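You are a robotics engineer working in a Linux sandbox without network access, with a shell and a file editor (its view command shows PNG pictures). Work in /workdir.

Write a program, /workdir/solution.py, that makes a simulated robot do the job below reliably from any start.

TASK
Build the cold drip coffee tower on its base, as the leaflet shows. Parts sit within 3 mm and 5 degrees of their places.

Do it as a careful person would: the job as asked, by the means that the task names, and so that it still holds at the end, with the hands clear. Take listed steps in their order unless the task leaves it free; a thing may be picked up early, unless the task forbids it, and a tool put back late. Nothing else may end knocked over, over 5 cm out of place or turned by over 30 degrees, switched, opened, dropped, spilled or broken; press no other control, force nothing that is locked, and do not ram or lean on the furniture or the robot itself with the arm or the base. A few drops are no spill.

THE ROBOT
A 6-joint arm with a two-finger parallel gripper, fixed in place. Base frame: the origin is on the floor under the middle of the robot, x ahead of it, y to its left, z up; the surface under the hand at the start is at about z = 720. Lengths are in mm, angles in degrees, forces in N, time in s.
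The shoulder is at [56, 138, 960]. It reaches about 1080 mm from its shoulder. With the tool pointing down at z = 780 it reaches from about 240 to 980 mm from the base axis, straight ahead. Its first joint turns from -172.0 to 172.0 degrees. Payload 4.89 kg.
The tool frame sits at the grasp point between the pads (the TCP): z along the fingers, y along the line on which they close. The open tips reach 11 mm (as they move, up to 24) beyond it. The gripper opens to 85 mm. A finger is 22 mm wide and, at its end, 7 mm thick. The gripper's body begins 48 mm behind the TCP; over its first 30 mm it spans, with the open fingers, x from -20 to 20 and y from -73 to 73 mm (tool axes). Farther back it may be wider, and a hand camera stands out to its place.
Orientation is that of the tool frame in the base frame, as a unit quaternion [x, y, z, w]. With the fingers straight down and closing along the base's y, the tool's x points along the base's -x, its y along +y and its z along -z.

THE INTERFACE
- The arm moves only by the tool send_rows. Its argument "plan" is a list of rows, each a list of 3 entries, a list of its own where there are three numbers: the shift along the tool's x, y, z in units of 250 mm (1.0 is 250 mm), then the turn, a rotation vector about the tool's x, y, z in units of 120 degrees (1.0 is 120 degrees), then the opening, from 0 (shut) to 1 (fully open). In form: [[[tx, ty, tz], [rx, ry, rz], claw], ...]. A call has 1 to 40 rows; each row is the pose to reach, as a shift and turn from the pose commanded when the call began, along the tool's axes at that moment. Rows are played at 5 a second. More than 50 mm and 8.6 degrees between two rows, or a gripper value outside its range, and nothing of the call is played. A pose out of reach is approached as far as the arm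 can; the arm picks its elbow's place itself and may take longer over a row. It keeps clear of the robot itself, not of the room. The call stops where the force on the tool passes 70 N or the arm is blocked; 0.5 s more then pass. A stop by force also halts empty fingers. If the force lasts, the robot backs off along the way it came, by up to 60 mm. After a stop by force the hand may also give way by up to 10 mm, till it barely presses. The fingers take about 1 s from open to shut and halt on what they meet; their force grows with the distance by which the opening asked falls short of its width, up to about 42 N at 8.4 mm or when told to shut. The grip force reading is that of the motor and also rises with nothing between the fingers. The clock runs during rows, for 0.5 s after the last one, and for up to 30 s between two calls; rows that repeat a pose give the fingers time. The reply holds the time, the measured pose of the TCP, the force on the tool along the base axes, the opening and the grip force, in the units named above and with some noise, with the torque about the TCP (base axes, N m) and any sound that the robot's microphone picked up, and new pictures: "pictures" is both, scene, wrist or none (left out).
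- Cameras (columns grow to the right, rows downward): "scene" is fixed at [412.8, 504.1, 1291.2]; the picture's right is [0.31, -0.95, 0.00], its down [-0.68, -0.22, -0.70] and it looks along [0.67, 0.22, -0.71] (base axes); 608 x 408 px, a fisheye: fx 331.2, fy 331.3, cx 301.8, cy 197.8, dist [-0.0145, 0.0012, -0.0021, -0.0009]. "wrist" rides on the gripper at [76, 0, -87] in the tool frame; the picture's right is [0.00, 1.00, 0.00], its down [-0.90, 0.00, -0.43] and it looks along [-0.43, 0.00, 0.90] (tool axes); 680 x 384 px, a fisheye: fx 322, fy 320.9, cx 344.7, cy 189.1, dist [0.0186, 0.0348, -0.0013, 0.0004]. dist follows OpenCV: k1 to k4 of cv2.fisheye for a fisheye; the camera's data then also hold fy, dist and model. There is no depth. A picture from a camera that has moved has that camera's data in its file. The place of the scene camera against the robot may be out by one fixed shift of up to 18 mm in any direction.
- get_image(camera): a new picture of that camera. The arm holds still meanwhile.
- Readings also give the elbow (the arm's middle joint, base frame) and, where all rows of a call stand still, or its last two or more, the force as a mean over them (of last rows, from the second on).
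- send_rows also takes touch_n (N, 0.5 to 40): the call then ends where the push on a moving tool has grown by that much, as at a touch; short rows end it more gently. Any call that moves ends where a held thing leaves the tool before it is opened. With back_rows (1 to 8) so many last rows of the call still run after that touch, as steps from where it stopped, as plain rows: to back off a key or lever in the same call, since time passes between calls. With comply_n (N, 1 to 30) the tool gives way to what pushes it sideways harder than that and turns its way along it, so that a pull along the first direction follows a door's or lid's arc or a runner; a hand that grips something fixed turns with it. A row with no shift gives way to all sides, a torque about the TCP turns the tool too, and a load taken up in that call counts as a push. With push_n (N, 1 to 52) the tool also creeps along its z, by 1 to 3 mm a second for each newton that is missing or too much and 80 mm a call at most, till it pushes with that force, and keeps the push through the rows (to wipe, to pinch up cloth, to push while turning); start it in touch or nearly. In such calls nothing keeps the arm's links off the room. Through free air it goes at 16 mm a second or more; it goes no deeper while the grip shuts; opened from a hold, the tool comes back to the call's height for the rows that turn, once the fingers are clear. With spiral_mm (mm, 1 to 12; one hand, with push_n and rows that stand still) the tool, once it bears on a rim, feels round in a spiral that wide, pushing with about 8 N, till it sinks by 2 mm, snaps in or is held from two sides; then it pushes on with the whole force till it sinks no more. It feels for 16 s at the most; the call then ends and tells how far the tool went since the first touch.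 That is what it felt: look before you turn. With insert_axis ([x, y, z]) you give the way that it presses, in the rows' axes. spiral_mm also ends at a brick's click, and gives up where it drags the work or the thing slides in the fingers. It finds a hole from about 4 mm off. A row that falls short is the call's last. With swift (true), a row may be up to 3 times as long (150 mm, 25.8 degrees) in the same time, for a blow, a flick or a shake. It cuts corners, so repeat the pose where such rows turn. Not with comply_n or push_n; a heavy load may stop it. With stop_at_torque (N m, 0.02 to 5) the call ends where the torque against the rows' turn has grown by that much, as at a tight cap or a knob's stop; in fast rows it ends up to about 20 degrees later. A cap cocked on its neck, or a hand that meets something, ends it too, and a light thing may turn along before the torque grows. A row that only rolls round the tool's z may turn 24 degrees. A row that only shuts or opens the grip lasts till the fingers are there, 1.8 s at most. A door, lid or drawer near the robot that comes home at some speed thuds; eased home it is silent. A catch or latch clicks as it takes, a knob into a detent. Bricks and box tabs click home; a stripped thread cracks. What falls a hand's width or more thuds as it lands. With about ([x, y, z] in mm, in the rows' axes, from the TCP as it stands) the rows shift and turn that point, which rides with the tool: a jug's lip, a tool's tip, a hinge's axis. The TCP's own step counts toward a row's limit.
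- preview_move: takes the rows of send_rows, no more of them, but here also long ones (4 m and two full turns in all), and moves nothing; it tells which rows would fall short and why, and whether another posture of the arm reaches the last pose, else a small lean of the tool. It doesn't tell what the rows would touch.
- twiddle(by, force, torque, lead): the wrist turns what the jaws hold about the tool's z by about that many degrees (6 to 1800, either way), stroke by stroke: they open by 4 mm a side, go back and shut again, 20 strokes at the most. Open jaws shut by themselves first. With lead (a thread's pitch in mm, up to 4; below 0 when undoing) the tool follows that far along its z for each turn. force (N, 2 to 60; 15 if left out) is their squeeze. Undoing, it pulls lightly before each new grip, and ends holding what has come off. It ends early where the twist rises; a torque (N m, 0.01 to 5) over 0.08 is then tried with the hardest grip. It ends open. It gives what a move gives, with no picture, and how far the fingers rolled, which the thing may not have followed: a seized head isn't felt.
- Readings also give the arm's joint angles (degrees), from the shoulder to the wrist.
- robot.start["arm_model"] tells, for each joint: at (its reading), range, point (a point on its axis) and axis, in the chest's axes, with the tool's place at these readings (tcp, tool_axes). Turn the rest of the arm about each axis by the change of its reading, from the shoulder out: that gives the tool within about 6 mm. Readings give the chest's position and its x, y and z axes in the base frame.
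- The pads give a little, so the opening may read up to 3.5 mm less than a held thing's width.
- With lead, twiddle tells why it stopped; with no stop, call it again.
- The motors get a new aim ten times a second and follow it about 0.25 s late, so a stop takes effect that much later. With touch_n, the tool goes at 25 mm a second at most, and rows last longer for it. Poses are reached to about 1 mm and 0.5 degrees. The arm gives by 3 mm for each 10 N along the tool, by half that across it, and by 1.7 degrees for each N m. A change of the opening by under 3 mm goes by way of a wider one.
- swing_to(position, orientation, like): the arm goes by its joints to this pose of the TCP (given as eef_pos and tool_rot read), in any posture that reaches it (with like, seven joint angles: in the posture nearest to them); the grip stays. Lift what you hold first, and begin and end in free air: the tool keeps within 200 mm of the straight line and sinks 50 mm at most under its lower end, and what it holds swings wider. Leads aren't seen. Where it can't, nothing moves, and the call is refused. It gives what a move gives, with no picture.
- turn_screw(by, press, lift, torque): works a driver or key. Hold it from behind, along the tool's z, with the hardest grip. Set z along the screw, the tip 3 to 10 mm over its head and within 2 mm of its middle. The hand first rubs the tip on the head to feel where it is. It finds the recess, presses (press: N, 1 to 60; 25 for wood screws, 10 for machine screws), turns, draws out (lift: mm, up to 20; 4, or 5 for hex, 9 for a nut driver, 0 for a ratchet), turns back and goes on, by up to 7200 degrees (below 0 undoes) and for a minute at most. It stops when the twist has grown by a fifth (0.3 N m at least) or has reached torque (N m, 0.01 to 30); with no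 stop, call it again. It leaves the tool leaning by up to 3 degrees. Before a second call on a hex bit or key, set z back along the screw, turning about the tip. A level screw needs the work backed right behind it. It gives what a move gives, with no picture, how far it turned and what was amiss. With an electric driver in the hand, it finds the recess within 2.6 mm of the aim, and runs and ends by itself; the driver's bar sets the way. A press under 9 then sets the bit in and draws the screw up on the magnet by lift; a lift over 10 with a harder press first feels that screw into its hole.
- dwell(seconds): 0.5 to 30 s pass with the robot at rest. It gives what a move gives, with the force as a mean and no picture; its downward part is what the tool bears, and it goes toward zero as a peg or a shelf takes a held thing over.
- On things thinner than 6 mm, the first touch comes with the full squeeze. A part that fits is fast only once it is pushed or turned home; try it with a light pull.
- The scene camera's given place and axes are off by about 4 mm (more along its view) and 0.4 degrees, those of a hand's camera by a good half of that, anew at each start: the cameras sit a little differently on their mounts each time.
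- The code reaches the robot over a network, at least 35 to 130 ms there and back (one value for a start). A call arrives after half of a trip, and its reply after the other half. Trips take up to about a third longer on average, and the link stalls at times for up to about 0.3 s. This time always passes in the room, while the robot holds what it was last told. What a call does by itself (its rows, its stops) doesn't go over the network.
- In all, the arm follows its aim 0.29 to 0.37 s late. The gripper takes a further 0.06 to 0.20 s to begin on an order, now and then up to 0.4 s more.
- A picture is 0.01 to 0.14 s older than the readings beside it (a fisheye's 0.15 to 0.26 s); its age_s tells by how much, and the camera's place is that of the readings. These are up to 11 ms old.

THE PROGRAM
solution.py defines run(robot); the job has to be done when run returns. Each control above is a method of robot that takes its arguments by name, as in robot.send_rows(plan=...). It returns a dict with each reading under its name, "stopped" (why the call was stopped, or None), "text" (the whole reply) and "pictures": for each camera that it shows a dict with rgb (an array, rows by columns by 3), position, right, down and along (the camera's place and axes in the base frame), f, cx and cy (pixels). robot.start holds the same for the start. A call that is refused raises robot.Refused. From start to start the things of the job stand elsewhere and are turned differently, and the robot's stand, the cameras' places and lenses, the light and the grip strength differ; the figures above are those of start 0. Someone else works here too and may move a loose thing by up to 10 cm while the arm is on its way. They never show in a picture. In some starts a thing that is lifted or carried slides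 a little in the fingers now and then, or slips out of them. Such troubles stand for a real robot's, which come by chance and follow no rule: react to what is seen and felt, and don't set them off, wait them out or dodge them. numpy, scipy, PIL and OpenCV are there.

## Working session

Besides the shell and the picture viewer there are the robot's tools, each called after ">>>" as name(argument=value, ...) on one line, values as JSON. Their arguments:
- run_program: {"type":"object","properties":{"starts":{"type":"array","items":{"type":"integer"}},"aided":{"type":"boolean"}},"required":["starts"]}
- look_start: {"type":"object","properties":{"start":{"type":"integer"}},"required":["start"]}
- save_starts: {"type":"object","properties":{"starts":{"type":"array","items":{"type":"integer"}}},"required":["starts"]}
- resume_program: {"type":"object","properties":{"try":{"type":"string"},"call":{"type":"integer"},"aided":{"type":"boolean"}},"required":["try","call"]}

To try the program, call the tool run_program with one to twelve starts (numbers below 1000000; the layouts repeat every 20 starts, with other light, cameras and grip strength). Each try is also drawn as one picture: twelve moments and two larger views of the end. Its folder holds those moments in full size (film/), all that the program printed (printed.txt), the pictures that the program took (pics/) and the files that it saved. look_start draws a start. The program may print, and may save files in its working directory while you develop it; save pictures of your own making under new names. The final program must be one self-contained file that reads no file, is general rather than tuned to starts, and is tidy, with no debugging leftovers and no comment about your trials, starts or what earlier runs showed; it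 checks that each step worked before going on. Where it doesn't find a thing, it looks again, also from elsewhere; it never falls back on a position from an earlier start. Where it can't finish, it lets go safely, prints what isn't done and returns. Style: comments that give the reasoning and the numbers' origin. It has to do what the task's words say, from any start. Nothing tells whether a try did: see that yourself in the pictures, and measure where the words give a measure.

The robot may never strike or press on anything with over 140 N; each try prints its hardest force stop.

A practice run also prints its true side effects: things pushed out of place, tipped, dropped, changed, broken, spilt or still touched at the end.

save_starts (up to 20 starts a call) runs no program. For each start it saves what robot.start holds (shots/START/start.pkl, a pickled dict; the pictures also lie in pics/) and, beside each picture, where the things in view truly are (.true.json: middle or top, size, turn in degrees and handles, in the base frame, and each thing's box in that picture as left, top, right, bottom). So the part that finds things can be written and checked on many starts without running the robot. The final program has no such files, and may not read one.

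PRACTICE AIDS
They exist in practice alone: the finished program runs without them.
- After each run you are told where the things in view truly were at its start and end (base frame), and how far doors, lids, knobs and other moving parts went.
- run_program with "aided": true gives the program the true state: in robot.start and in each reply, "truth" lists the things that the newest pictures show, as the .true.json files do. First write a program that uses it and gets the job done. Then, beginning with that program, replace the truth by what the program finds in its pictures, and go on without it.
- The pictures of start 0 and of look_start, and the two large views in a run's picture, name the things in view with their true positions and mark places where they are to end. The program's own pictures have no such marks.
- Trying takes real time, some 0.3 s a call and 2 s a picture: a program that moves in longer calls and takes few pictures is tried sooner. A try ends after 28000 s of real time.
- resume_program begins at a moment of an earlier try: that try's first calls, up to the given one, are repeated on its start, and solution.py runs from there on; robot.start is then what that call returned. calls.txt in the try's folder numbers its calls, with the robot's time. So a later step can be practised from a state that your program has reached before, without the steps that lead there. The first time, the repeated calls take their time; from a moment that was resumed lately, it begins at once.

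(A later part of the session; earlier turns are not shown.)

```bash
cd /workdir && cat src/c_vision.py
```

```text
# ---------------------------------------------------------------- the wrist camera

def tip_reach(width):
    """How far the fingertips stand beyond the TCP (measured by touching the table)."""
    return np.interp(width, [0, 10, 25, 40, 55, 70, 85], [23.8, 24.2, 23.8, 22.5, 19.8, 16.1, 11.1])


def reading_pose(reply):
    return pose(reply['eef_pos'], Rotation.from_quat(reply['tool_rot']).as_matrix())


def picture_pose(picture):
    axes = np.array([picture['right'], picture['down'], picture['along']], float).T
    return pose(picture['position'], Rotation.from_matrix(axes).as_matrix())


class Camera:
    """The wrist camera's lens, and its mount on the tool: as given, and as calibrated."""

    def __init__(self, start):
        picture = start['pictures']['wrist']
        self.focal = np.array([picture['f'], picture['fy']])
        self.centre = np.array([picture['cx'], picture['cy']])
        self.dist, self.size = picture['dist'], picture['rgb'].shape[:2]
        self.given = inverse(reading_pose(start)) @ picture_pose(picture)
        self.correct(np.zeros(6))

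    def correct(self, error):
        self.error, self.masks = np.array(error), {}
        self.mount = pose(self.given[:3, 3] + error[:3], spin(error[3:]) @ self.given[:3, :3])

    def project(self, points, eye):
        """Pixels of points for the camera at the pose eye (OpenCV's fisheye model)."""
        q = (points - eye[:3, 3]) @ eye[:3, :3]
        side = np.hypot(q[..., 0], q[..., 1]) + 1e-9
        theta = np.minimum(np.arctan2(side, q[..., 2]), 1.4)  # far outside the picture already
        bent = theta * (1 + theta ** 2 * np.polyval(self.dist[::-1], theta ** 2))
        return q[..., :2] * (bent / side)[..., None] * self.focal + self.centre

    def mask(self, width):
        """1 where the picture shows the room, 0 at its border, dark corners and the fingers."""
        width = round(width)
        if width not in self.masks:
            mask = np.zeros(self.size, np.float32)
            cv2.circle(mask, tuple(self.centre.astype(int).tolist()), int(1.12 * self.focal[0]), 1, -1)
            mask[:5] = mask[-5:] = mask[:, :5] = mask[:, -5:] = 0
            tip, pad = tip_reach(width), width / 2
            finger = [(11, pad, tip - 2), (11, pad + 7, tip - 2), (11, pad + 12, tip - 11),
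                      (11, pad + 12, tip - 45), (11, pad, tip - 45)]
            knuckle = [(14, pad, tip - 39), (14, pad + 33, tip - 43), (18, 5, -68), (18, 76, -68)]
            for side, section in product((1, -1), (finger, knuckle)):
                corners = np.array([(x * s, y * side, z) for x, y, z in section for s in (1, -1)])
                between = (corners[:, None] + corners[None]).reshape(-1, 3) / 2  # the lens bends edges
                hull = cv2.convexHull(np.round(self.project(between, self.mount)).astype(np.int32))
                cv2.fillConvexPoly(mask, hull, 0)
                cv2.polylines(mask, [hull], True, 0, 7)
            self.masks[width] = mask
        return self.masks[width]


class Sight:
    """What the camera can see from a pose of the tool, past the fingers and the known things."""

    def __init__(self, camera, tool, width, things):
        self.camera, self.tool, self.free = camera, tool, camera.mask(width)
        self.screens = {thing: Thing(thing.shape, thing.pose) for thing in things}

    @property
    def eye(self):
        return self.tool @ self.camera.mount

    def project(self, points):
        return self.camera.project(points, self.eye)

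    def sees(self, points, apart_from=()):
        if len(points) == 0:
            return np.zeros(0, bool)
        free = sample(self.free, self.project(points)[None])[0] > 0.99
        for thing, screen in self.screens.items():
            if thing not in apart_from and free.any():
                free[free] = ~screen.hides(self.eye[:3, 3], points[free])
        return free

    def edges(self, shape, place, apart_from=()):
        """Edge points (own frame) of a shape at this place that should show, and the edges'
        normals in the picture."""
        points, tangents = shape.edges(apply(inverse(place), self.eye[:3, 3]))
        showing = self.sees(apply(place, points), apart_from)
        points, tangents = points[showing], tangents[showing]
        along = unit(self.project(apply(place, points + 0.1 * tangents)) - self.project(apply(place, points)))
        return points, along[:, ::-1] * (1, -1)


class View(Sight):
    """A picture that was taken."""

    def __init__(self, camera, reply, things=()):
        picture = reply['pictures']['wrist']
        # The picture's axes carry one digit more than the tool's quaternion.
        tool = pose(reply['eef_pos'], picture_pose(picture)[:3, :3] @ camera.given[:3, :3].T)
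        super().__init__(camera, tool, reply['width'], [t for t in things if not t.shape.clear])
        self.image = cv2.GaussianBlur(picture['rgb'].astype(np.float32), (0, 0), 0.7)
        directions = edge_directions(self.image, EDGE)
        self.directions = np.dstack([directions.real, directions.imag]).astype(np.float32)

    def colours(self, points, apart_from=()):
        """RGB at those of the points that are in sight."""
        return sample(self.image, self.project(points)[None])[0][self.sees(points, apart_from)]


def sample(layer, pixels):
    pixels = pixels.astype(np.float32)
    return cv2.remap(layer, pixels[..., 0], pixels[..., 1], cv2.INTER_LINEAR)


# ---------------------------------------------------------------- finding shapes

EDGE = 2.5  # grey levels per pixel that count as half an edge; grain and wood stay below it


def edge_directions(image, half_edge):
    """Each pixel's edge as strength * exp(2i * direction); the strength saturates at 1."""
    gx, gy = (cv2.Sobel(image, -1, a, 1 - a, scale=1 / 8) for a in (1, 0))
    xx, yy, xy = (gx * gx).mean(2), (gy * gy).mean(2), (gx * gy).mean(2)
    return (xx - yy + 2j * xy) / (xx + yy + half_edge ** 2)


class Chart:
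    """The edges of several views, drawn on level planes over a window (x0, y0, x1, y1).
    Edges that truly lie at a plane's height fall on each other there; all others scatter."""

    def __init__(self, views, window, step, rim):
        self.views, self.window, self.step, self.spectra = views, window, step, {}
        sizes = [cv2.getOptimalDFTSize(int((window[k + 2] - window[k] + 2 * rim) / step)) for k in (0, 1)]
        self.xs, self.ys = (window[k] - rim + step * np.arange(sizes[k]) for k in (0, 1))

    def spectrum(self, z):
        if z not in self.spectra:
            total, seen = 0, 0
            # The mapping is smooth, so every fourth cell is projected and the rest filled in.
            coarse = np.stack(np.meshgrid(self.xs[::4], self.ys[::4], z), -1)[:, :, 0]
            cells = np.meshgrid(*(np.arange(len(v), dtype=np.float32) / 4 for v in (self.xs, self.ys)))
            for view in self.views:
                distance = np.linalg.norm(coarse - view.eye[:3, 3], axis=-1, keepdims=True)
                layers = np.dstack([view.project(coarse), view.camera.focal[0] / distance]).astype(np.float32)
                layers = cv2.remap(layers, *cells, cv2.INTER_LINEAR, borderMode=cv2.BORDER_REPLICATE)
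                pixels, per_mm = layers[..., :2], layers[..., 2]
                weight = cv2.erode(sample(view.free, pixels), np.ones((3, 3))) * np.minimum(per_mm, 1) ** 2
                total += weight * edge_directions(sample(view.image, pixels), EDGE * np.minimum(per_mm * self.step, 1.5))
                seen += weight
            self.spectra[z] = fft2(total / (seen + 0.4))  # one distant view alone is weak evidence
        return self.spectra[z]

    def matches(self, shape, rest, yaws, count):
        """The best places, 25 mm apart or more, for a shape that rests in the pose `rest`
        but for a level shift and a turn by one of the yaws."""
        points, tangents = shape.edges(apply(inverse(rest), rest[:3, 3] + 5000 * UP))
        points, tangents = apply(rest, points), tangents @ rest[:3, :3].T
        level = np.abs(tangents[:, 2]) < 0.7
        points, tangents = points[level], tangents[level]
        heights = np.round(points[:, 2] / 3) * 3  # near heights share a plane
        size = len(self.ys), len(self.xs)
        best, best_yaw = np.full(size, -1, np.float32), np.zeros(size)
        for yaw in yaws:
            cells = (points @ turn('z', yaw).T)[:, :2] / self.step
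            phase = -np.exp(2j * np.radians(heading(tangents.T) + yaw))
            total = 0
            for z in np.unique(heights):
                kernel, here = np.zeros(size, np.complex64), heights == z
                for corner in ((0, 0), (0, 1), (1, 0), (1, 1)):
                    cell = np.floor(cells[here]).astype(int) + corner
                    np.add.at(kernel, (cell[:, 1], cell[:, 0]), (1 - np.abs(cells[here] - cell)).prod(1) * phase[here])
                total = total + self.spectrum(z) * np.conj(fft2(kernel))
            score = ifft2(total).real
            best_yaw[score > best] = yaw
            best = np.maximum(best, score)
        x, y = np.meshgrid(self.xs, self.ys)
        best[(x < self.window[0]) | (y < self.window[1]) | (x > self.window[2]) | (y > self.window[3])] = -np.inf
        places = []
        while len(places) < count and np.isfinite(best.max()):
            k = np.unravel_index(best.argmax(), size)
            places.append(pose((x[k], y[k], 0), turn('z', best_yaw[k])) @ rest)
            best[np.hypot(x - x[k], y - y[k]) < 25] = -np.inf
        return places


def nudged(place, change, frame):
    """A pose after a shift and a turn (six numbers) along and about the axes of a frame."""
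    return frame @ pose(change[:3], spin(change[3:])) @ inverse(frame) @ place


def edge_pixels(view, pixels, normals, reach):
    """Follow each normal to the nearest clear edge within reach (pixels).
    Gives the offsets along the normals, and which of them found one."""
    steps = np.arange(-reach - 1, reach + 1.01, 0.25)
    profile = sample(view.image, pixels[:, None] + steps[:, None] * normals[:, None])
    slope = np.sqrt(((profile[:, 4:] - profile[:, :-4]) ** 2).mean(2))
    before, here, after, steps = slope[:, :-4], slope[:, 2:-2], slope[:, 4:], steps[4:-4]
    peak = (here >= slope[:, 1:-3]) & (here >= slope[:, 3:-1]) & (here > EDGE)
    merit = peak * here / (here + 4 * EDGE) * np.exp(-0.5 * (steps / reach) ** 2)
    pick = np.arange(len(pixels)), merit.argmax(1)
    bend = np.minimum(before[pick] - 2 * here[pick] + after[pick], -1e-3)
    return steps[pick[1]] + 0.25 * np.clip((before[pick] - after[pick]) / bend, -1, 1), peak[pick]


def sightings(views, shape, place, reach, apart_from):
    """For each view: the edge points that were found, their pixels and normals."""
    found = []
    for view in views:
        points, normals = view.edges(shape, place, apart_from)
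        if len(points):
            pixels = view.project(apply(place, points))
            offsets, clear = edge_pixels(view, pixels, normals, reach)
            found.append((view, points[clear], (pixels + offsets[:, None] * normals)[clear], normals[clear]))
    return found


def misfit(found, place):
    """How far, in pixels, the found edges lie from those of the shape at this place."""
    return np.concatenate([np.zeros(0)] + [((view.project(apply(place, points)) - pixels) * normals).sum(1)
                                           for view, points, pixels, normals in found])


def settle(misfits, x, reach, worth):
    """Gauss-Newton steps on x, which counts in units of its prior spread; outliers fade out.
    Neighbouring points share their errors, so all weigh as `worth` points good to 0.3 pixels."""
    for _ in range(3):
        error = misfits(x)
        slopes = np.array([misfits(x + d) - error for d in 1e-3 * np.eye(len(x))]) / 1e-3
        weighted = slopes * worth / max(len(error), worth) / 0.3 ** 2 / (1 + (error / (0.3 * reach)) ** 2)
        x = x - np.linalg.solve(weighted @ slopes.T + np.eye(len(x)), weighted @ error + x)
    return x


def refine(views, shape, place, spread, frame=None, start=None, apart_from=()):
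    """Pull a pose onto the edges, beginning at the change `start` (as in nudged). spread says
    how far the pose may be out, along and about the axes of the frame, by default its own."""
    frame = place if frame is None else frame
    free = np.flatnonzero(spread)
    scale = np.diag(spread)[free]

    def fitted(x):
        # Light and background shift an outline by some 0.2 mm in or out; that is no sign of depth.
        swell = 1 + x[-1] * 0.2 / shape.girth()
        return nudged(place, x[:-1] @ scale, frame) @ np.diag([swell, swell, 1, 1])

    x = np.append(np.zeros(len(free)) if start is None else start[free] / np.take(spread, free), 0)
    for reach in (3, 2, 1.5):
        found = sightings(views, shape, nudged(place, x[:-1] @ scale, frame), reach, apart_from)
        x = settle(lambda x: misfit(found, fitted(x)), x, reach, 40)
    return nudged(place, x[:-1] @ scale, frame)


def agreement(views, shape, place, apart_from=(), moves=None):
    """How well (at most 1) the pictures' edges follow the shape's at this place; with moves
    (base frame), after each of these instead, and with some slack for a coarse grid."""
    places = place[None] if moves is None else moves @ place
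    total, count = np.zeros(len(places)), 0
    for view in views:
        points, normals = view.edges(shape, place, apart_from)
        if len(points):
            pixels = view.project(np.einsum('pij,nj->pni', places[:, :3, :3], points) + places[:, None, :3, 3])
            field = view.directions if moves is None else cv2.GaussianBlur(view.directions, (0, 0), 1.2)
            seen, wanted = sample(field, pixels), (normals[:, 0] + 1j * normals[:, 1]) ** 2
            total += seen[..., 0] @ wanted.real + seen[..., 1] @ wanted.imag
            count += len(points)
    total /= count + 10  # a few points in sight prove little
    return total[0] if moves is None else total


def looks_right(views, shape, place, apart_from=()):
    """Straight edges abound, so the valve must also have its black knob and its brass needle."""
    if shape is not VALVE:
        return True
    knob, brass = (np.vstack([view.colours(apply(place, np.outer(zs, UP)), apart_from) for view in views])
                   for zs in ((64, 68, 72), (10, 14, 18, 22, 26)))
    if len(knob) == 0 or len(brass) == 0:
        return False
    knob, brass = np.median(knob, 0), np.median(brass, 0)
    return knob.max() < 130 and knob[0] < 1.35 * knob[2] + 8 and brass[0] > 1.5 * brass[2] + 10


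def search(views, shape, place, grid, frame=None, apart_from=()):
    """The best change (as in nudged) on a grid, which maps some of the six to (from, to, step)."""
    frame = place if frame is None else frame
    axes = [np.arange(grid[k][0], grid[k][1] + 1e-6, grid[k][2]) if k in grid else [0] for k in range(6)]
    changes = np.stack(np.meshgrid(*axes, indexing='ij'), -1).reshape(-1, 6)
    moves = np.tile(np.eye(4), (len(changes), 1, 1))
    moves[:, :3, :3], moves[:, :3, 3] = spin(changes[:, 3:]), changes[:, :3]
    return changes[agreement(views, shape, place, apart_from, frame @ moves @ inverse(frame)).argmax()]


def follow(views, thing, place, frame, small, large, grid):
    """Fit a thing that is most likely within the small spread of this place, but may have
    been shifted by the large one. Gives the agreement and the pose."""
    start = search(views, thing.shape, place, grid, frame, [thing])
    fits = [refine(views, thing.shape, place, small, frame, None, [thing]),
            refine(views, thing.shape, place, large, frame, start, [thing])]
    kept, moved = (agreement(views, thing.shape, fit, [thing]) for fit in fits)
    note_follow(views, thing, place, frame, fits, kept, moved)  # DEV
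    return (moved, fits[1]) if moved > kept + 0.08 else (kept, fits[0])


def calibrate(camera, views, things):
    """Correct the camera's mount so that level things of known height agree in all the views."""
    def places(x):
        camera.correct(x[:6] * (3, 3, 4, 0.3, 0.3, 0.3))  # the mount's spread, as specified
        return [t.pose @ pose((5 * dx, 5 * dy, 0), turn('z', 3 * yaw))
                for t, (dx, dy, yaw) in zip(things, x[6:].reshape(-1, 3))]

    x = np.zeros(6 + 3 * len(things))
    for reach in (12, 9, 6, 4, 3, 2, 1.5):
        found = [sightings(views, t.shape, place, reach, [t]) for t, place in zip(things, places(x))]
        x = settle(lambda x: np.concatenate([*map(misfit, found, places(x))]), x, reach, 400)
    for thing, place in zip(things, places(x)):
        thing.pose = place
```

```bash
cd /workdir && cat src/d_arm.py
```

```text
# ---------------------------------------------------------------- the arm

# Link lengths from robot.start["arm_model"]: upper arm, forearm, the wrist's offset to the
# left of the arm's plane, the wrist's middle link, and from the last joint to the TCP.
UPPER_ARM, FOREARM, OFFSET, WRIST, HAND = 425, 392, 134, 100, 242
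LINK_RADIUS = 48  # the wrist's housings measure about 42; the rest is margin
MAST = (-260, -55)  # from the shoulder: where preview_move finds the robot's body behind the elbow


def hand_spheres(width):
    """The hand as spheres (x, y, z, radius) in the tool frame; the fingers as bare points."""
    tip, pad = tip_reach(width), width / 2
    half = [(x, pad + out, tip - back, 0) for x in (-11, 0, 11)
            for out, back in ((0, 0), (7, 0), (0, 13), (11.5, 13), (11.5, 26), (11.5, 40))]
    half += [(x, pad + 19, tip - 55, 14) for x in (-5, 5)]
    half += [(0, 22, -70, 22), (0, 38 + width / 5, -70, 22)]
    middle = [(0, 0, -70, 22), (0, 0, -112, 46), (0, 0, -155, 48), (45, 0, -110, 28), (78, 0, -102, 32)]
    return np.array(half + [(x, -y, z, r) for x, y, z, r in half] + middle)


class Arm:
    """Moves the hand, and tells where it has room to."""

    def __init__(self, robot):
        self.robot, self.reply = robot, robot.start
        self.aim = self.tool  # the pose last commanded, from which rows count
        self.opening = self.width
        self.shoulder = np.add(robot.start['chest position'], robot.start['arm_model']['point'][0])

    @property
    def tool(self):
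        return reading_pose(self.reply)

    @property
    def width(self):
        return self.reply['width']

    def plane(self, tool):
        """Heading of the arm's plane for this pose of the tool."""
        out = apply(tool, (0, 0, -HAND)) - self.shoulder
        return heading(out) - np.degrees(np.arcsin(OFFSET / max(np.hypot(*out[:2]), OFFSET)))

    def links(self, tool):
        """Points along wrist and forearm in the start's posture; None where that can't reach."""
        wrist, left = apply(tool, (0, 0, -HAND)), turn('z', self.plane(tool))[:, 1]
        back = np.cross(left, tool[:3, 2])
        bend = wrist + WRIST * unit(back)
        span = bend - OFFSET * left - self.shoulder
        length = np.linalg.norm(span)
        # Keep off the stretched and the folded elbow, the wrist's singularity and the roll's stop.
        if (not 190 < length < UPPER_ARM + FOREARM - 8 or np.linalg.norm(back) < 0.35
                or np.hypot(*(wrist - self.shoulder)[:2]) < 230 or angle_between(back, tool[:3, 0]) > 166):
            return None
        along = (UPPER_ARM ** 2 - FOREARM ** 2 + length ** 2) / (2 * length)
        elbow = along * unit(span) + np.sqrt(UPPER_ARM ** 2 - along ** 2) * np.cross(unit(span), left)
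        if np.linalg.norm((elbow + OFFSET * left)[:2] - MAST) < 118:
            return None
        joints = [apply(tool, (0, 0, 45 - HAND)), wrist, bend, self.shoulder + span, self.shoulder + elbow]
        return np.vstack([np.linspace(a, b, n) for a, b, n in zip(joints, joints[1:], (2, 3, 4, 9))])

    def room(self, tools, width, things, table, load=None):
        """The least gap to the things over these poses; load: points (tool frame) of what is held.
        The fingers' height over the table is the caller's care."""
        hand, spheres = hand_spheres(width), []
        if load is not None:
            hand = np.vstack([hand, np.c_[load, np.zeros(len(load))]])
        for tool in tools:
            links = self.links(tool)
            if links is None:
                return -np.inf
            spheres += [np.c_[apply(tool, hand[:, :3]), hand[:, 3]], np.c_[links, np.full(len(links), LINK_RADIUS)]]
        centres, radii = np.split(np.vstack(spheres), [3], 1)
        gaps = [(centres[:, 2:] - radii - table)[radii > 0]]
        gaps += [thing.distance(centres) - radii[:, 0] for thing in things]
        return min(gap.min() for gap in gaps)

    def stance(self, tool):
        """A pose as distance, bearing and height from the shoulder, heading of the arm's plane,
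        and the wrist's three turns from straight down; the last of these is the roll."""
        out, plane = tool[:3, 3] - self.shoulder, self.plane(tool)
        wrist = Rotation.from_matrix(turn('z', -plane) @ tool[:3, :3] @ down(0))
        return np.r_[np.hypot(*out[:2]), heading(out), out[2], plane, wrist.as_euler('YXZ', degrees=True)]

    def path(self, poses, step):
        """Poses along legs that are each eased in and out. The stance changes evenly, so the
        hand goes round the robot's body, and never through the roll's stop."""
        def unfold(stances):
            bearing = np.radians(stances[:, 1])
            places = np.c_[stances[:, 0] * np.cos(bearing), stances[:, 0] * np.sin(bearing), stances[:, 2]]
            return places + self.shoulder, (Rotation.from_euler('z', stances[:, 3:4], degrees=True)
                                            * Rotation.from_euler('YXZ', stances[:, 4:], degrees=True)
                                            * Rotation.from_matrix(down(0)))

        result, stances = [], [self.stance(p) for p in poses]
        for a, b in zip(stances, stances[1:]):
            places, axes = unfold(np.linspace(a, b, 11))
            tenth = max(np.linalg.norm(np.diff(places, axis=0), axis=1).max() / step,
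                        np.degrees((axes[:-1].inv() * axes[1:]).magnitude().max()) / 8.3)  # 8.6 are allowed
            t = np.linspace(0, 1, int(15 * tenth) + 2)[1:]  # easing makes the middle 1.5 times as fast
            places, axes = unfold(a + np.outer(t * t * (3 - 2 * t), b - a))
            result += map(pose, places, axes.as_matrix())
        return result

    def rows(self, poses):
        claw = float(np.clip(self.opening / 85, 0, 1))
        return [[(m[:3, 3] / 250).tolist(), (rotvec(m) / 120).tolist(), claw] for m in inverse(self.aim) @ poses]

    def reaches(self, poses):
        """Whether the robot itself finds the way through these poses within its reach."""
        way = self.path([self.aim, *poses], 48)
        return 'every row is in reach' in self.robot.preview_move(plan=self.rows(way[::-(len(way) // 40 + 1)][::-1]))['text']

    def send(self, poses, **options):
        self.reply = self.robot.send_rows(plan=self.rows(poses), **options)
        self.aim = self.tool if self.reply['stopped'] else poses[-1]
        return not self.reply['stopped']

    def move(self, *poses, step=48):
        """Go through these poses. False if the call was stopped or the last one isn't reached."""
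        rows = self.path([self.aim, *poses], step)
        while rows:
            # A call has 40 rows at most, and its turns must stay clear of half a turn.
            turned = [np.linalg.norm(rotvec(inverse(self.aim) @ p)) > 160 for p in rows[:40]]
            count = turned.index(True) if any(turned) else len(turned)
            if not self.send(rows[:count]):
                return False
            rows = rows[count:]
        for _ in range(3):
            if self.error() < 1.5 or not self.send([self.aim]):
                break
        # Each move lands about 0.4 mm off at random, so a small error is only half believed.
        error, miss = self.error(), inverse(self.aim) @ self.tool
        self.aim = self.tool if error > 1.5 else self.aim @ pose(miss[:3, 3] / 2, spin(rotvec(miss) / 2))
        return error < 5

    def error(self):
        """How far the tool is from its aim; a degree counts as 2 mm."""
        miss = inverse(self.aim) @ self.tool
        return max(np.linalg.norm(miss[:3, 3]), 2 * np.linalg.norm(rotvec(miss)))

    def feel(self, goal, force=3):
        """Go slowly toward the goal; True if something stopped the tool on the way."""
        count = min(int(np.linalg.norm(goal[:3, 3] - self.aim[:3, 3]) / 4) + 1, 40)
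        way = inverse(self.aim) @ goal
        return not self.send([self.aim @ pose(way[:3, 3] * t, spin(rotvec(way) * t))
                              for t in np.arange(1, count + 1) / count], touch_n=force)

    def grip(self, opening):
        self.opening = opening
        self.send([self.aim] * 2)

    def picture(self):
        """A picture with the arm at rest: it is older than the readings that go with it."""
        for _ in range(3):
            before = self.tool
            self.send([self.aim], pictures='wrist')
            if np.linalg.norm(self.tool[:3, 3] - before[:3, 3]) < 1:
                break
        return self.reply
```

```bash
cd /workdir && cat src/e_task.py
```

```text
# ---------------------------------------------------------------- grips and seats

# width: what the pads close on. tip: height of the fingertips on the standing part.
# bite: how far above the fingertips the hold's middle lies.
Grip = namedtuple('Grip', 'width tip bite')
GRIPS = {GLASS: Grip(56.6, 38, 14), CORK: Grip(58.6, 5.5, 5), CHAMBER: Grip(51.6, 48, 14),
         SPREADER: Grip(9.4, 22, 9), RESERVOIR: Grip(62, 46, 14), LID: Grip(18, 14.5, 7),
         VALVE: Grip(14.5, 61.5, 7), PALE_POST: Grip(17, 62, 13), DARK_POST: Grip(17, 72, 14),
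         # A deck is wider than the hand opens: one finger goes into its middle hole, where its
         # corners bear 13.5 from the centre, and the other onto a long side, 52.5 from it.
         DECK: Grip(39, -4, 9)}
YAWS = np.arange(0, 360, 15)
HOVER = 105  # from this far above a grip, the camera has the part in the middle of its picture


def standing(place):
    return place[2, 2] > np.cos(np.radians(25))


def grips(part):
    """Ways to take a part, best first: each a list of poses of the tool that hold it alike."""
    grip = GRIPS[part.shape]
    reach = tip_reach(grip.width)
    if standing(part.pose):
        for pitch in (0, -8, 8, -16, 16, -26, 26, -38, 38):
            lean = np.radians(abs(pitch))
            height = grip.tip + grip.bite * np.cos(lean) + 11 * np.sin(lean)  # 11: half a finger
            for side in ((33, -33) if part.shape is DECK else (0,)):
                tool = pose((0, side, height), down(0, pitch)) @ pose((0, 0, grip.bite - reach))
                yield [part.pose @ pose(rotation=turn('z', yaw)) @ tool
                       for yaw in ((0, 180) if part.shape is DECK else YAWS)]
    else:
        # The fingers lean toward the part's foot, so that the hand can turn it upright within
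        # its reach. The part's axis crosses the pads 6 to 12 mm above their lowest corner.
        middle = apply(part.pose, (0, 0, grip.tip + grip.bite))
        depth = min(grip.width / 2 - 1.2, 12)
        for lean, way in product((40, 30, 50, 20, 10, 0), (1, -1)):
            sin, cos = np.sin(np.radians(lean)), np.cos(np.radians(lean))
            across = min(depth / (sin + 1e-9), 22) / 2
            contact = (way * (11 - across), 0, reach - (depth - across * sin) / cos)
            axes = down(heading(-way * part.pose[:3, 2]), -way * lean)
            yield [pose(middle, axes) @ pose(np.negative(contact))]


class Seat:
    """Where a part belongs: at a point of another part, or on the shoulders of four posts.
    entry: how far the part goes down from where it first can touch."""

    def __init__(self, supports, point, entry):
        self.supports, self.point, self.entry = supports, point, entry
        self.yaws = YAWS if len(supports) == 1 else (0, 180)

    @property
    def pose(self):
        points = np.array([apply(thing.pose, self.point) for thing in self.supports])
        if len(points) == 1:
            return pose(points[0])
        spokes = (points - points.mean(0))[:, :2] @ (1, 1j)
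        yaw = np.angle(spokes @ np.conj(np.array(CORNERS) @ (1, 1j)), deg=True)
        return pose(points.mean(0), turn('z', yaw))


class Setback(Exception):
    """A step went wrong in a way that another try may mend."""


# ---------------------------------------------------------------- the job

WORKTOP = (120, -220, 1080, 820)  # the part of the table that the arm reaches
LOOSE = (CORK, SPREADER, CHAMBER, RESERVOIR, GLASS, LID, VALVE)
LYING_VALVE = pose((-38, 0, 11.4), turn('y', 93.3))  # it rests on its collar and its knob
SURE = 0.42  # the agreement from which a close view confirms a part


class Builder:
    def __init__(self, robot):
        self.arm, self.camera = Arm(robot), Camera(robot.start)
        self.table = 720.0
        self.fixtures, self.loose, self.built = [], [], []
        self.held = self.hold = None  # the part in the hand, and its pose in the tool frame

    def things(self, *apart_from):
        return [t for t in self.fixtures + self.loose + self.built if t not in apart_from]

    # ---- moving

    def room(self, tools, width=None, apart_from=()):
        load = None if self.held is None else apply(self.hold, self.held.shape.hull())
        width = max(self.arm.width, self.arm.opening) if width is None else width
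        return self.arm.room(tools, width, self.things(self.held, *apart_from), self.table, load)

    def raised(self, tool, level):
        """The pose lifted to this level, and drawn in as far as the arm's reach asks."""
        tool = shifted(tool, (level - tool[2, 3]) * UP)
        inward = unit((self.arm.shoulder - tool[:3, 3]) * (1, 1, 0))
        options = (shifted(tool, pull * inward) for pull in range(0, 300, 25))
        return next((t for t in options if self.arm.links(t) is not None), tool)

    def travel(self, goal):
        """Go to a pose in free air, by the lowest way that keeps clear of everything."""
        start = self.arm.aim
        wanted = min(20, self.room([start]) - 1, self.room([goal]) - 1)
        level, tried = max(start[2, 3], goal[2, 3]), []
        for rise in (None, 0, 35, 70, 110, 160, 220, 290):
            way = [goal] if rise is None else [self.raised(start, level + rise), self.raised(goal, level + rise), goal]
            tried.append((self.room(self.arm.path([start, *way], 40)), way))
            if tried[-1][0] >= max(wanted, 0):
                break
        gap, way = max(tried, key=lambda entry: entry[0])
        if gap < min(wanted, 0):
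            raise Setback('no free way')
        if not self.arm.move(*way):
            raise Setback(f"the arm fell short ({self.arm.reply['stopped']})")

    def rise(self, height, step=25):
        self.arm.move(shifted(self.arm.aim, height * UP), step=step)

    def look(self):
        reply = self.arm.picture()
        if self.held is not None:
            self.held.pose = self.arm.tool @ self.hold
        view = View(self.camera, reply, self.things())
        save_view(self, view, reply)  # DEV
        return view

    def look_from(self, tool):
        """A view from this pose, or from as little above it as the things round it allow."""
        options = (self.raised(tool, tool[2, 3] + rise) for rise in range(0, 300, 20))
        self.travel(next((t for t in options if self.room([t]) > 15), tool))
        return self.look()

    # ---- finding

    def survey(self, turned=0):
        """Views of the whole worktop from two arcs, 380 mm above it."""
        spots = [(400, 0), (400, 36), (400, 72), (690, 57), (690, 36), (690, 15), (690, -6)]
        views = []
        for radius, bearing in spots:
            eye = self.arm.shoulder * (1, 1, 0) + turn('z', bearing + turned) @ (radius, 0, self.table + 380)
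            axes = down(bearing + turned, 10)
            views.append(self.look_from(pose(eye - axes @ self.camera.mount[:3, 3], axes)))
        return views

    def resting(self, shape):
        """How a loose part rests on the table, and the turns that tell its outline apart."""
        if shape is VALVE:
            return shifted(LYING_VALVE, self.table * UP), np.arange(0, 360, 6)
        if shape is DECK:
            return pose((self.table + RAIL_TOP) * UP), np.arange(0, 180, 3)
        return pose(self.table * UP), np.arange(0, 180, 2) if shape in (BASE, FULL_RACK) else (0,)

    def candidates(self, chart, shape, count, apart_from=()):
        """Places in the chart's window that look like the shape, as (agreement, pose), best first."""
        rest, yaws = self.resting(shape)
        found = []
        for place in chart.matches(shape, rest, yaws, count):
            if looks_right(chart.views, shape, place, apart_from):
                spread = (2, 2, 0, 0, 0, 3 * (len(yaws) > 1))
                place = refine(chart.views, shape, place, spread, pose(place[:3, 3]), apart_from=apart_from)
                found.append((agreement(chart.views, shape, [place], apart_from)[0], place))
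        return sorted(found, key=lambda entry: -entry[0])

    def taken(self, shape, place, apart_from=()):
        """Whether another known part is at this place."""
        middle = apply(place, shape.middle())[None]
        return any(t.distance(middle)[0] < 3 for t in self.loose + self.built if t not in apart_from)

    def take_stock(self):
        views = self.survey()
        self.find_kit(Chart(views, WORKTOP, 2, 130))
        self.calibrate(views)
        chart = Chart(views, WORKTOP, 2, 130)
        self.find_kit(chart)
        found = [(score, shape, place) for shape in LOOSE
                 for score, place in self.candidates(chart, shape, 40 if shape is VALVE else 5)]
        for score, shape, place in sorted(found, key=lambda entry: -entry[0]):
            if all(t.shape is not shape for t in self.loose) and not self.taken(shape, place):
                self.loose.append(Thing(shape, place))
                note('found', shape.name, score, place[:2, 3], true_of(self, self.loose[-1], place))  # DEV

    def find_kit(self, chart):
        """Enter the base, the decks and the posts, with what holds them and the leaflet behind."""
        views = chart.views
        decks = [Thing(DECK, place) for _, place in self.candidates(chart, DECK, 4)[:2]]
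        self.base = Thing(BASE, self.candidates(chart, BASE, 4)[0][1])
        rack = self.candidates(chart, FULL_RACK, 4)[0][1]
        self.loose, self.built = list(decks), [self.base]
        ends = [search(views, SOCKET, rack @ pose((0, end * 132, 0)), {0: (6, 1), 1: (12, 1)}) for end in (1, -1)]
        end = int(np.argmax([agreement(views, SOCKET, [place])[0] for place in ends]))
        rack = rack @ pose(rotation=turn('z', 180 * end))
        self.socket = Thing(SOCKET, ends[end])
        posts = [Thing(PALE_POST, rack @ pose((*slot, RACK_TOP))) for slot in RACK_SLOTS]
        shades = []
        for post in posts:
            body = apply(post.pose, [(0, 0, z) for z in range(20, 85, 5)])
            sights = [(v, Sight(self.camera, v.tool, 85, posts).sees(body, [post])) for v in views]
            shades.append(np.median(np.vstack([v.colours(body[clear]) for v, clear in sights if clear.any()])[:, 1]))
        for k in np.argsort(shades)[:4]:
            posts[k].shape = DARK_POST
        self.loose += posts
        middle = (decks[0].pose[:3, 3] + decks[1].pose[:3, 3]) / 2
        row = pose((*middle[:2], self.table), decks[0].pose[:3, :3])
        if row[:3, 1] @ (middle - self.arm.shoulder) < 0:
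            row = row @ pose(rotation=turn('z', 180))
        self.fixtures = [self.socket, Thing(RACK, rack), Thing(RAILS, row),
                         Thing(LEAFLET, row @ pose((0, 78, 0), turn('x', -25)))]

    def calibrate(self, views):
        """The camera's mount is a few mm out, the fits less than one. Views of a deck from
        three sides and two heights show by how much, and the table's height with it."""
        decks = [t for t in self.loose if t.shape is DECK]
        deck = min(decks, key=lambda t: np.linalg.norm(t.pose[:3, 3] - self.arm.shoulder))
        ahead = heading(deck.pose[:3, 3] - self.arm.shoulder) - 10
        for yaw, height in ((-120, 150), (-120, 70), (0, 70), (0, 150), (120, 150), (120, 70)):
            views = views + [self.look_from(pose(deck.pose[:3, 3] + height * UP, down(ahead + yaw)))]
        calibrate(self.camera, views, decks)
        note('calib', self.camera.error, [d.pose[2, 3] for d in decks])  # DEV

    def spot(self, part, views, reach):
        """Find a loose part within reach of where it was; False if it isn't seen there."""
        if part.shape in (PALE_POST, DARK_POST):
            place = search(views, part.shape, part.pose, {0: (3, 1), 1: (3, 1), 3: (10, 2), 4: (10, 2)}, apart_from=[part])
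            found = [(None, place)]
        else:
            x, y = apply(part.pose, part.shape.middle())[:2]
            chart = Chart(views, (x - reach, y - reach, x + reach, y + reach), 1, 90)
            found = self.candidates(chart, part.shape, 12 if part.shape is VALVE else 4, [part])
        for _, place in found:
            if not self.taken(part.shape, place, [part]):
                return self.measure(part, views, place)
        return False

    def measure(self, thing, views, place=None, shift=1.5):
        """Fit a thing closely; False, and no change, if the pictures don't show it there."""
        place = thing.pose if place is None else place
        if thing.shape in (PALE_POST, DARK_POST):
            spread = (0.5, 0.5, 0, 2, 2, 0)
        else:
            spread = (shift, shift, 0, 0, 0, 1 * (thing.shape in (BASE, DECK) or not standing(place)))
        place = refine(views, thing.shape, place, spread, pose(place[:3, 3]), apart_from=[thing])
        note_fit(self, views, thing, place)  # DEV
        if agreement(views, thing.shape, [place], [thing])[0] < SURE:
            return False
        thing.pose = place
        return True

    def seek(self, part, turned):
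        """Look over the whole worktop for a part that isn't where it was."""
        self.loose.remove(part)
        views = self.survey(turned)
        found = self.candidates(Chart(views, WORKTOP, 2, 90), part.shape, 40 if part.shape is VALVE else 8)
        part.pose = next((place for _, place in found if not self.taken(part.shape, place)), part.pose)
        self.loose.append(part)

    # ---- taking

    def best_of(self, tools, width, apart_from=()):
        """Of poses to come down on, the one with most room, as (room, pose). 12 mm are room
        enough; then the one with the wrist nearest to the middle of its roll is best."""
        best = (-np.inf, None)
        for tool in sorted(tools, key=lambda t: abs(self.arm.stance(t)[6])):
            way = [shifted(tool, height * UP) for height in (0, 20, 50, HOVER)]
            gap = self.arm.room(way, width, self.things(*apart_from), self.table)
            if gap > best[0] + 1:
                best = gap, tool
            if gap >= 12:
                break
        return best

    def places(self, hold, seat):
        return [seat.pose @ pose(rotation=turn('z', yaw)) @ inverse(hold) for yaw in seat.yaws]

    def choose_grip(self, part, seat):
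        """A pose of the tool and an opening that have room both at the part and at its seat."""
        width, best = GRIPS[part.shape].width, (0, None, None)
        for tools in grips(part):
            for spare in (16, 8):
                gap, tool = self.best_of(tools, width + spare, [part])
                if gap > best[0] + 1:
                    places = self.places(inverse(tool) @ part.pose, seat)
                    gap = min(gap, self.best_of(places, width + 7, [part, *seat.supports[:len(seat.supports) == 1]])[0])
                    if gap > best[0] + 1:
                        best = gap, tool, width + spare
                if best[0] >= 5:
                    return best[1:]
        if best[1] is None:
            raise Setback('no room to take it')
        return best[1:]

    def take(self, part, seat):
        grip = GRIPS[part.shape]
        for _ in range(4):
            tool, opening = self.choose_grip(part, seat)
            relative = inverse(part.pose) @ tool
            note('take', part.shape.name, part.pose[:3, 3], 'yaw,pitch', ypr(tool), 'open', opening)  # DEV
            self.arm.opening = 85
            self.travel(shifted(tool, HOVER * UP))
            views = [self.look()]
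            if not self.spot(part, views, 125):
                raise Setback('not found')
            if apart(part.pose @ relative, tool) > 6:
                continue
            # Look again from just above it: that is more exact, and it may have been moved.
            top = apply(part.pose, part.shape.hull())[:, 2].max()
            above = top + 14 - apply(tool, (0, 0, tip_reach(opening)))[2]
            self.arm.opening = opening
            self.arm.move(shifted(part.pose @ relative, above * UP), step=30)
            views.append(self.look())
            if self.measure(part, views[1:]) and self.measure(part, views):
                break
            self.rise(HOVER - above)
        else:
            raise Setback('it does not stay put')
        tool = part.pose @ relative
        self.arm.move(shifted(tool, above * UP))
        if self.arm.feel(tool) and self.arm.tool[2, 3] > tool[2, 3] + 2:
            self.rise(HOVER)
            raise Setback('the fingers met something')
        at = self.arm.tool
        self.arm.grip(0)
        if not grip.width - 5 < self.arm.width < grip.width + 2:
            self.arm.grip(opening)
            self.rise(HOVER)
            raise Setback('the fingers closed on something else')
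        # The pads centre the part between them, and a deck's hole centres it on the finger too.
        miss = (inverse(at) @ tool)[:3, 3] * (part.shape is not DECK, 0, 1)
        self.held, self.hold = part, pose(miss) @ inverse(relative)
        note('grip', self.arm.width, self.arm.reply['grip_force'], 'miss', (inverse(at) @ tool)[:3, 3], 'F', self.arm.reply['contact_force'])  # DEV
        self.arm.move(shifted(self.arm.aim, 25 * UP), shifted(self.arm.aim, HOVER * UP), step=25)

    # ---- placing

    def check_hold(self, view):
        """See how the part sits in the fingers, where it may have slid."""
        part, grip = self.held, GRIPS[self.held.shape]
        if abs(self.arm.width - grip.width + 1.5) > 5:
            self.held = None
            raise Setback('it slipped out of the fingers')
        pads = view.tool @ pose((0, 0, tip_reach(grip.width) - grip.bite))
        expected = view.tool @ self.hold
        slid = search([view], part.shape, expected, {0: (6, 1), 2: (12, 1), 4: (12, 2)}, pads, [part])
        fits = [refine([view], part.shape, expected, (0.5, 0.4, 0.3, 0.3, 0.5, 0), pads, apart_from=[part]),
                refine([view], part.shape, slid, (2, 0.4, 2, 0.5, 3, 0), pads, apart_from=[part])]
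        kept, moved = (agreement([view], part.shape, [place], [part])[0] for place in fits)
        note('hold', kept, delta(expected, fits[0], pads), moved, delta(expected, fits[1], pads), 'w', self.arm.width, true_of(self, part, fits[0]))  # DEV
        keep(view, part, fits[int(moved > kept + 0.06)], 'hold')  # DEV
        part.pose = fits[int(moved > kept + 0.06)]
        self.hold = inverse(view.tool) @ part.pose

    def viewpoint(self, goal, seat):
        """A pose near the seat from which the camera sees it past the part in the hand."""
        ahead, aside = unit(-goal[:3, 0] * (1, 1, 0)), goal[:3, 1]
        options = []
        for lift, forward, side in product((45, 90), (0, 35, 70), (0, 70, -70, 115, -115)):
            tool = shifted(goal, (seat.entry + lift) * UP + forward * ahead + side * aside)
            self.held.pose = tool @ self.hold
            sight = Sight(self.camera, tool, self.arm.width, [t for t in self.things() if t is self.held or not t.shape.clear])
            seen = sum(len(sight.edges(t.shape, t.pose, [t])[0]) for t in seat.supports)
            options.append((seen / np.sqrt(np.linalg.norm(sight.eye[:3, 3] - seat.pose[:3, 3])), tool))
        options.sort(key=lambda entry: -entry[0])
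        return next((tool for _, tool in options if self.room([tool]) > 15), shifted(goal, HOVER * UP))

    def put(self, seat):
        part, grip = self.held, GRIPS[self.held.shape]
        ignored = [part, *seat.supports[:len(seat.supports) == 1]]
        gap, goal = self.best_of(self.places(self.hold, seat), grip.width + 7, ignored)
        turned = inverse(seat.pose) @ goal @ self.hold
        note('put', gap, ypr(goal))  # DEV
        self.travel(self.viewpoint(goal, seat))
        view = self.look()
        self.check_hold(view)
        for support in seat.supports:
            self.measure(support, [view], shift=0.7)

        def target():
            return seat.pose @ turned @ inverse(self.hold)

        self.travel(shifted(target(), (seat.entry + 22) * UP))
        self.check_hold(self.look())
        goal = target()
        for offset in [np.zeros(3)] + [turn('z', a) @ (r, 0, 0) for r in (1.1, 2.2) for a in range(0, 360, 60)]:
            self.arm.move(shifted(goal, offset + (seat.entry + 5) * UP), step=15)
            self.arm.feel(shifted(goal, offset - 3 * UP))
            short = self.arm.tool[2, 3] - goal[2, 3]
            note('down', offset[:2], 'short', short, 'off', (self.arm.tool[:3, 3] - goal[:3, 3] - offset)[:2], 'F', self.arm.reply['contact_force'], bool(self.arm.reply['stopped']))  # DEV
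            if short < 2:
                break
            self.rise(seat.entry + 3 - short)
        else:
            raise Setback('it does not go in')
        part.pose = seat.pose @ turned
        self.arm.grip(grip.width + 7)
        self.held = None
        self.arm.move(shifted(self.arm.aim, 30 * UP), shifted(self.arm.aim, (HOVER - 15) * UP), step=25)
        self.arm.opening = 85
        self.arm.grip(85)
        return self.measure(part, [self.look()], shift=0.7)

    def fit(self, shape, seat, keep_loose=False):
        """Bring a part of this shape to its seat."""
        part = min((t for t in self.loose if t.shape is shape), key=lambda t: np.linalg.norm(t.pose[:2, 3]))
        for attempt in range(4):
            try:
                self.take(part, seat)
                self.put(seat)
                break
            except Setback as setback:
                print(f'{shape.name}: {setback}')
                note('SETBACK', shape.name, setback)  # DEV
                if self.held is not None:
                    raise
                if str(setback) == 'not found':
                    self.seek(part, 8 * attempt)
        else:
            raise Setback(shape.name)
        if not keep_loose:
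            self.loose.remove(part)
            self.built.append(part)
        return part

    def build(self):
        self.take_stock()
        base = self.base
        ahead = heading(base.pose[:3, 3] - self.arm.shoulder) - 10
        views = [self.look_from(pose(base.pose[:3, 3] + 125 * UP, down(ahead + yaw))) for yaw in (90, -90)]
        self.measure(base, views)
        glass = self.fit(GLASS, Seat([base], (0, 0, RECESS_FLOOR), 5))
        self.fit(CORK, Seat([glass], (0, 0, 61), 5))
        pale = [self.fit(PALE_POST, Seat([base], (*corner, BASE_TOP), 14)) for corner in CORNERS]
        deck = self.fit(DECK, Seat(pale, (0, 0, 88), 24))
        chamber = self.fit(CHAMBER, Seat([deck], (0, 0, 10 - 14), 14))
        self.fit(SPREADER, Seat([chamber], (0, 0, 49.5), 27))
        dark = [self.fit(DARK_POST, Seat([post], (0, 0, 98), 14)) for post in pale]
        deck = self.fit(DECK, Seat(dark, (0, 0, 100), 13))
        reservoir = self.fit(RESERVOIR, Seat([deck], (0, 0, 10 - 13), 13))
        self.fit(VALVE, Seat([self.socket], (0, 0, 33 - 24), 24), keep_loose=True)
        self.fit(VALVE, Seat([reservoir], (0, 0, 17 - 24), 81))
        self.fit(LID, Seat([reservoir], (0, 0, 74 - 5), 5))
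        self.rise(60)


def run(robot):
    Builder(robot).build()
```

```bash
cd /workdir && cat src/z_dev.py dv.py fake.py
```

```text
# ---- development only
import pickle, time, traceback
np.set_printoptions(suppress=True, precision=1, linewidth=250)
STATE = {'n': 0, 'calls': 0, 'robot': None, 't': 0, 'truth': []}
def fmt(a):
    if isinstance(a, (float, np.floating)): return f'{a:.2f}'
    return str(a)
def note(*a):
    with open('log.txt', 'a') as f: f.write(f"[{STATE['calls']} v{STATE['n']}] " + ' '.join(map(fmt, a)) + '\n')
def ypr(tool):
    yaw = heading(tool[:3, 1]) - 90
    return np.array([wrap(yaw), rotvec(down(yaw).T @ tool[:3, :3])[1]])
def delta(a, b, frame):
    m = inverse(frame) @ b @ inverse(a) @ frame
    return np.r_[m[:3, 3], rotvec(m)]
def true_of(self, thing, place):
    key = {'base': 'tower base', 'deck': 'holed deck', 'reservoir': 'water reservoir'}.get(thing.shape.name, thing.shape.name)
    c = apply(place, thing.shape.middle())
    T = [t for t in STATE['truth'] if t['name'] == key]
    if not T: return ''
    t = min(T, key=lambda t: np.linalg.norm(c - t['centre']))
    return f"ERR {c - t['centre']} tilt {t['tilt']}"
def keep(view, thing, place, tag):
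    with open('fits.pkl', 'ab') as f: pickle.dump((view.n, thing.shape.name, place, tag), f)
def note_fit(self, views, thing, place):
    note(' fit', thing.shape.name, len(views), agreement(views, thing.shape, [place], [thing])[0], 'moved', place[:3, 3] - thing.pose[:3, 3], 'tilt', rotvec(place)[:2] if standing(place) and thing.shape.name.endswith('post') else '', true_of(self, thing, place))
    keep(views[-1], thing, place, 'fit')
def save_view(self, view, reply):
    STATE['n'] += 1; view.n = STATE['n']
    if reply.get('truth') is not None: STATE['truth'] = reply['truth']
    r = dict(reply); p = dict(r['pictures']['wrist']); p['rgb'] = cv2.imencode('.png', p['rgb'])[1]; r['pictures'] = {'wrist': p}
    r['error'] = self.camera.error; r['things'] = [(t.shape.name, t.pose) for t in self.things()]; r['call'] = STATE['calls']
    r['held'] = None if self.held is None else (self.held.shape.name, self.hold)
    pickle.dump(r, open(f"v{STATE['n']:03d}.pkl", 'wb'))
class Spy:
    def __init__(s, robot): s.r = robot; s.start = robot.start; s.Refused = robot.Refused
    def send_rows(s, **k):
        r = s.r.send_rows(**k); STATE['calls'] += 1
        if r['stopped'] and 'as much as was asked' not in r['stopped']: note('STOP', r['stopped'])
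        if 'sound' in r['text'] or 'heard' in r['text'] or 'thud' in r['text'] or 'click' in r['text']: note('SOUND', [l for l in r['text'].split('\n') if 'sound' in l or 'heard' in l or 'thud' in l or 'click' in l])
        with open('moves.pkl', 'ab') as f: pickle.dump((k, {a: b for a, b in r.items() if a not in ('pictures', 'truth')}), f)
        return r
    def __getattr__(s, n): return getattr(s.r, n)
real_run = run
def run(robot):
    t0 = time.process_time()
    try: real_run(Spy(robot))
    except Exception:
        note(traceback.format_exc()); print(traceback.format_exc()[-700:])
    note('END cpu', time.process_time() - t0)
# dev helpers
import pickle,glob,time,sys,cv2,numpy as np
from PIL import Image
np.set_printoptions(suppress=True,precision=2,linewidth=200)
L=lambda f:pickle.load(open(f,'rb'))
def overlay(view,items,centre=None,size=160,zoom=3,rgb=None):
    from lib import apply
    im=np.clip(view.image if rgb is None else rgb,0,255).astype(np.uint8)
    pts=[view.project(apply(p,view.edges(s,p,a)[0])) for s,p,a in items]
    if centre is None:
        allp=np.vstack(pts); centre=(allp.min(0)+allp.max(0))/2 if len(allp) else np.array([340,190])
    M=np.array([[zoom,0,size*zoom/2-centre[0]*zoom],[0,zoom,size*zoom/2-centre[1]*zoom]],float)
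    out=cv2.warpAffine(im,M,(int(size*zoom),int(size*zoom)),flags=cv2.INTER_CUBIC)
    for P,col in zip(pts,[(0,255,0),(255,0,255),(0,255,255),(255,0,0)]*5):
        for u in P: cv2.circle(out,tuple(np.round((M[:,:2]@u+M[:,2])*8).astype(int)),7,col,-1,cv2.LINE_AA,3)
    return out
def sheet(ims,cols,out='v/a.png'):
    w=max(i.shape[1] for i in ims);h=max(i.shape[0] for i in ims)
    W=Image.new('RGB',(w*cols,h*((len(ims)+cols-1)//cols)))
    for k,i in enumerate(ims): W.paste(Image.fromarray(i),((k%cols)*w,(k//cols)*h))
    W.save(out)
def label(im,t):
    cv2.putText(im,t,(4,16),0,0.5,(0,0,0),3); cv2.putText(im,t,(4,16),0,0.5,(255,255,255),1); return im
def shapes():
    import lib
    return {v.name:v for v in vars(lib).values() if isinstance(v,lib.Shape)}
def reply(d,n):
    r=L(f'{d}/v{n:03d}.pkl'); p=r['pictures']['wrist']; p['rgb']=cv2.imdecode(p['rgb'],cv2.IMREAD_COLOR); return r
def camera(d):
    import lib
    return lib.Camera(reply(d,1))
def view(d,n,cam,things=True):
    import lib
    r=reply(d,n); S=shapes()
    th=[lib.Thing(S[a],b) for a,b in r['things']] if things else []
    v=lib.View(cam,r,th); v.r=r; v.th=th; v.n=n; return v
def stream(f):
    out=[]
    with open(f,'rb') as h:
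        while True:
            try: out.append(pickle.load(h))
            except EOFError: return out
def own(v,name,place):
    c=[t for t in v.th if t.shape.name==name]
    return [min(c,key=lambda t:np.linalg.norm(t.pose[:3,3]-place[:3,3]))] if c else []
# smoke test of planning code with saved survey pictures
from lib import *
from dv import *
import lib
d=sys.argv[1]
rs=[L(f'{d}/s{i}.pkl') for i in range(6)]
st=L(f'shots/{int(d[-2:])%20}/start.pkl')
class R:
    start=st
    def __init__(s): s.p=reading_pose(st); s.n=0; s.w=85
    def send_rows(s,plan,**k):
        prev=np.eye(4); assert len(plan)<=40
        for t,r,c in plan:
            m=pose(np.array(t)*250,spin(np.array(r)*120)); dd=inverse(prev)@m; prev=m
            assert np.linalg.norm(dd[:3,3])<50 and np.linalg.norm(rotvec(dd))<8.6,(dd,)
        s.p=s.p@m; s.n+=len(plan)+2.5; s.w=c*85 if c>0 else s.gw
        return dict(stopped=None,eef_pos=s.p[:3,3],tool_rot=Rotation.from_matrix(s.p[:3,:3]).as_quat(),width=s.w)
r=R(); b=Builder(r)
b.survey=lambda turned=0:[View(b.camera,x) for x in rs]
b.look=lambda:None
b.calibrate=lambda v:None
t0=time.time(); b.take_stock(); print([(t.shape.name,t.pose[:2,3].round().tolist()) for t in b.things()],time.time()-t0)
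b.spot=lambda *a,**k:True; b.measure=lambda *a,**k:True; b.check_hold=lambda v:None; b.take_stock=lambda:None
cg=b.choose_grip
def c(part,seat):
    t0=time.time(); o=cg(part,seat); r.gw=GRIPS[part.shape].width-1.5; yaw=heading(o[0][:3,1])-90
    print(part.shape.name,round(wrap(yaw)),round(rotvec(down(yaw).T@o[0][:3,:3])[1]),o[1],round(b.best_of([o[0]],o[1],[part])[0],1),f'{time.time()-t0:.1f}s t={r.n/5:.0f}',flush=True); return o
b.choose_grip=c
tv=b.travel
def t(goal):
    try: tv(goal)
    except Setback:
        P=b.arm.path([b.arm.aim,goal],40); print(b.arm.aim,goal,[round(b.room([p]),0) for p in P]); sys.exit()
b.travel=t
t0=time.time(); b.build(); print(time.time()-t0)
```

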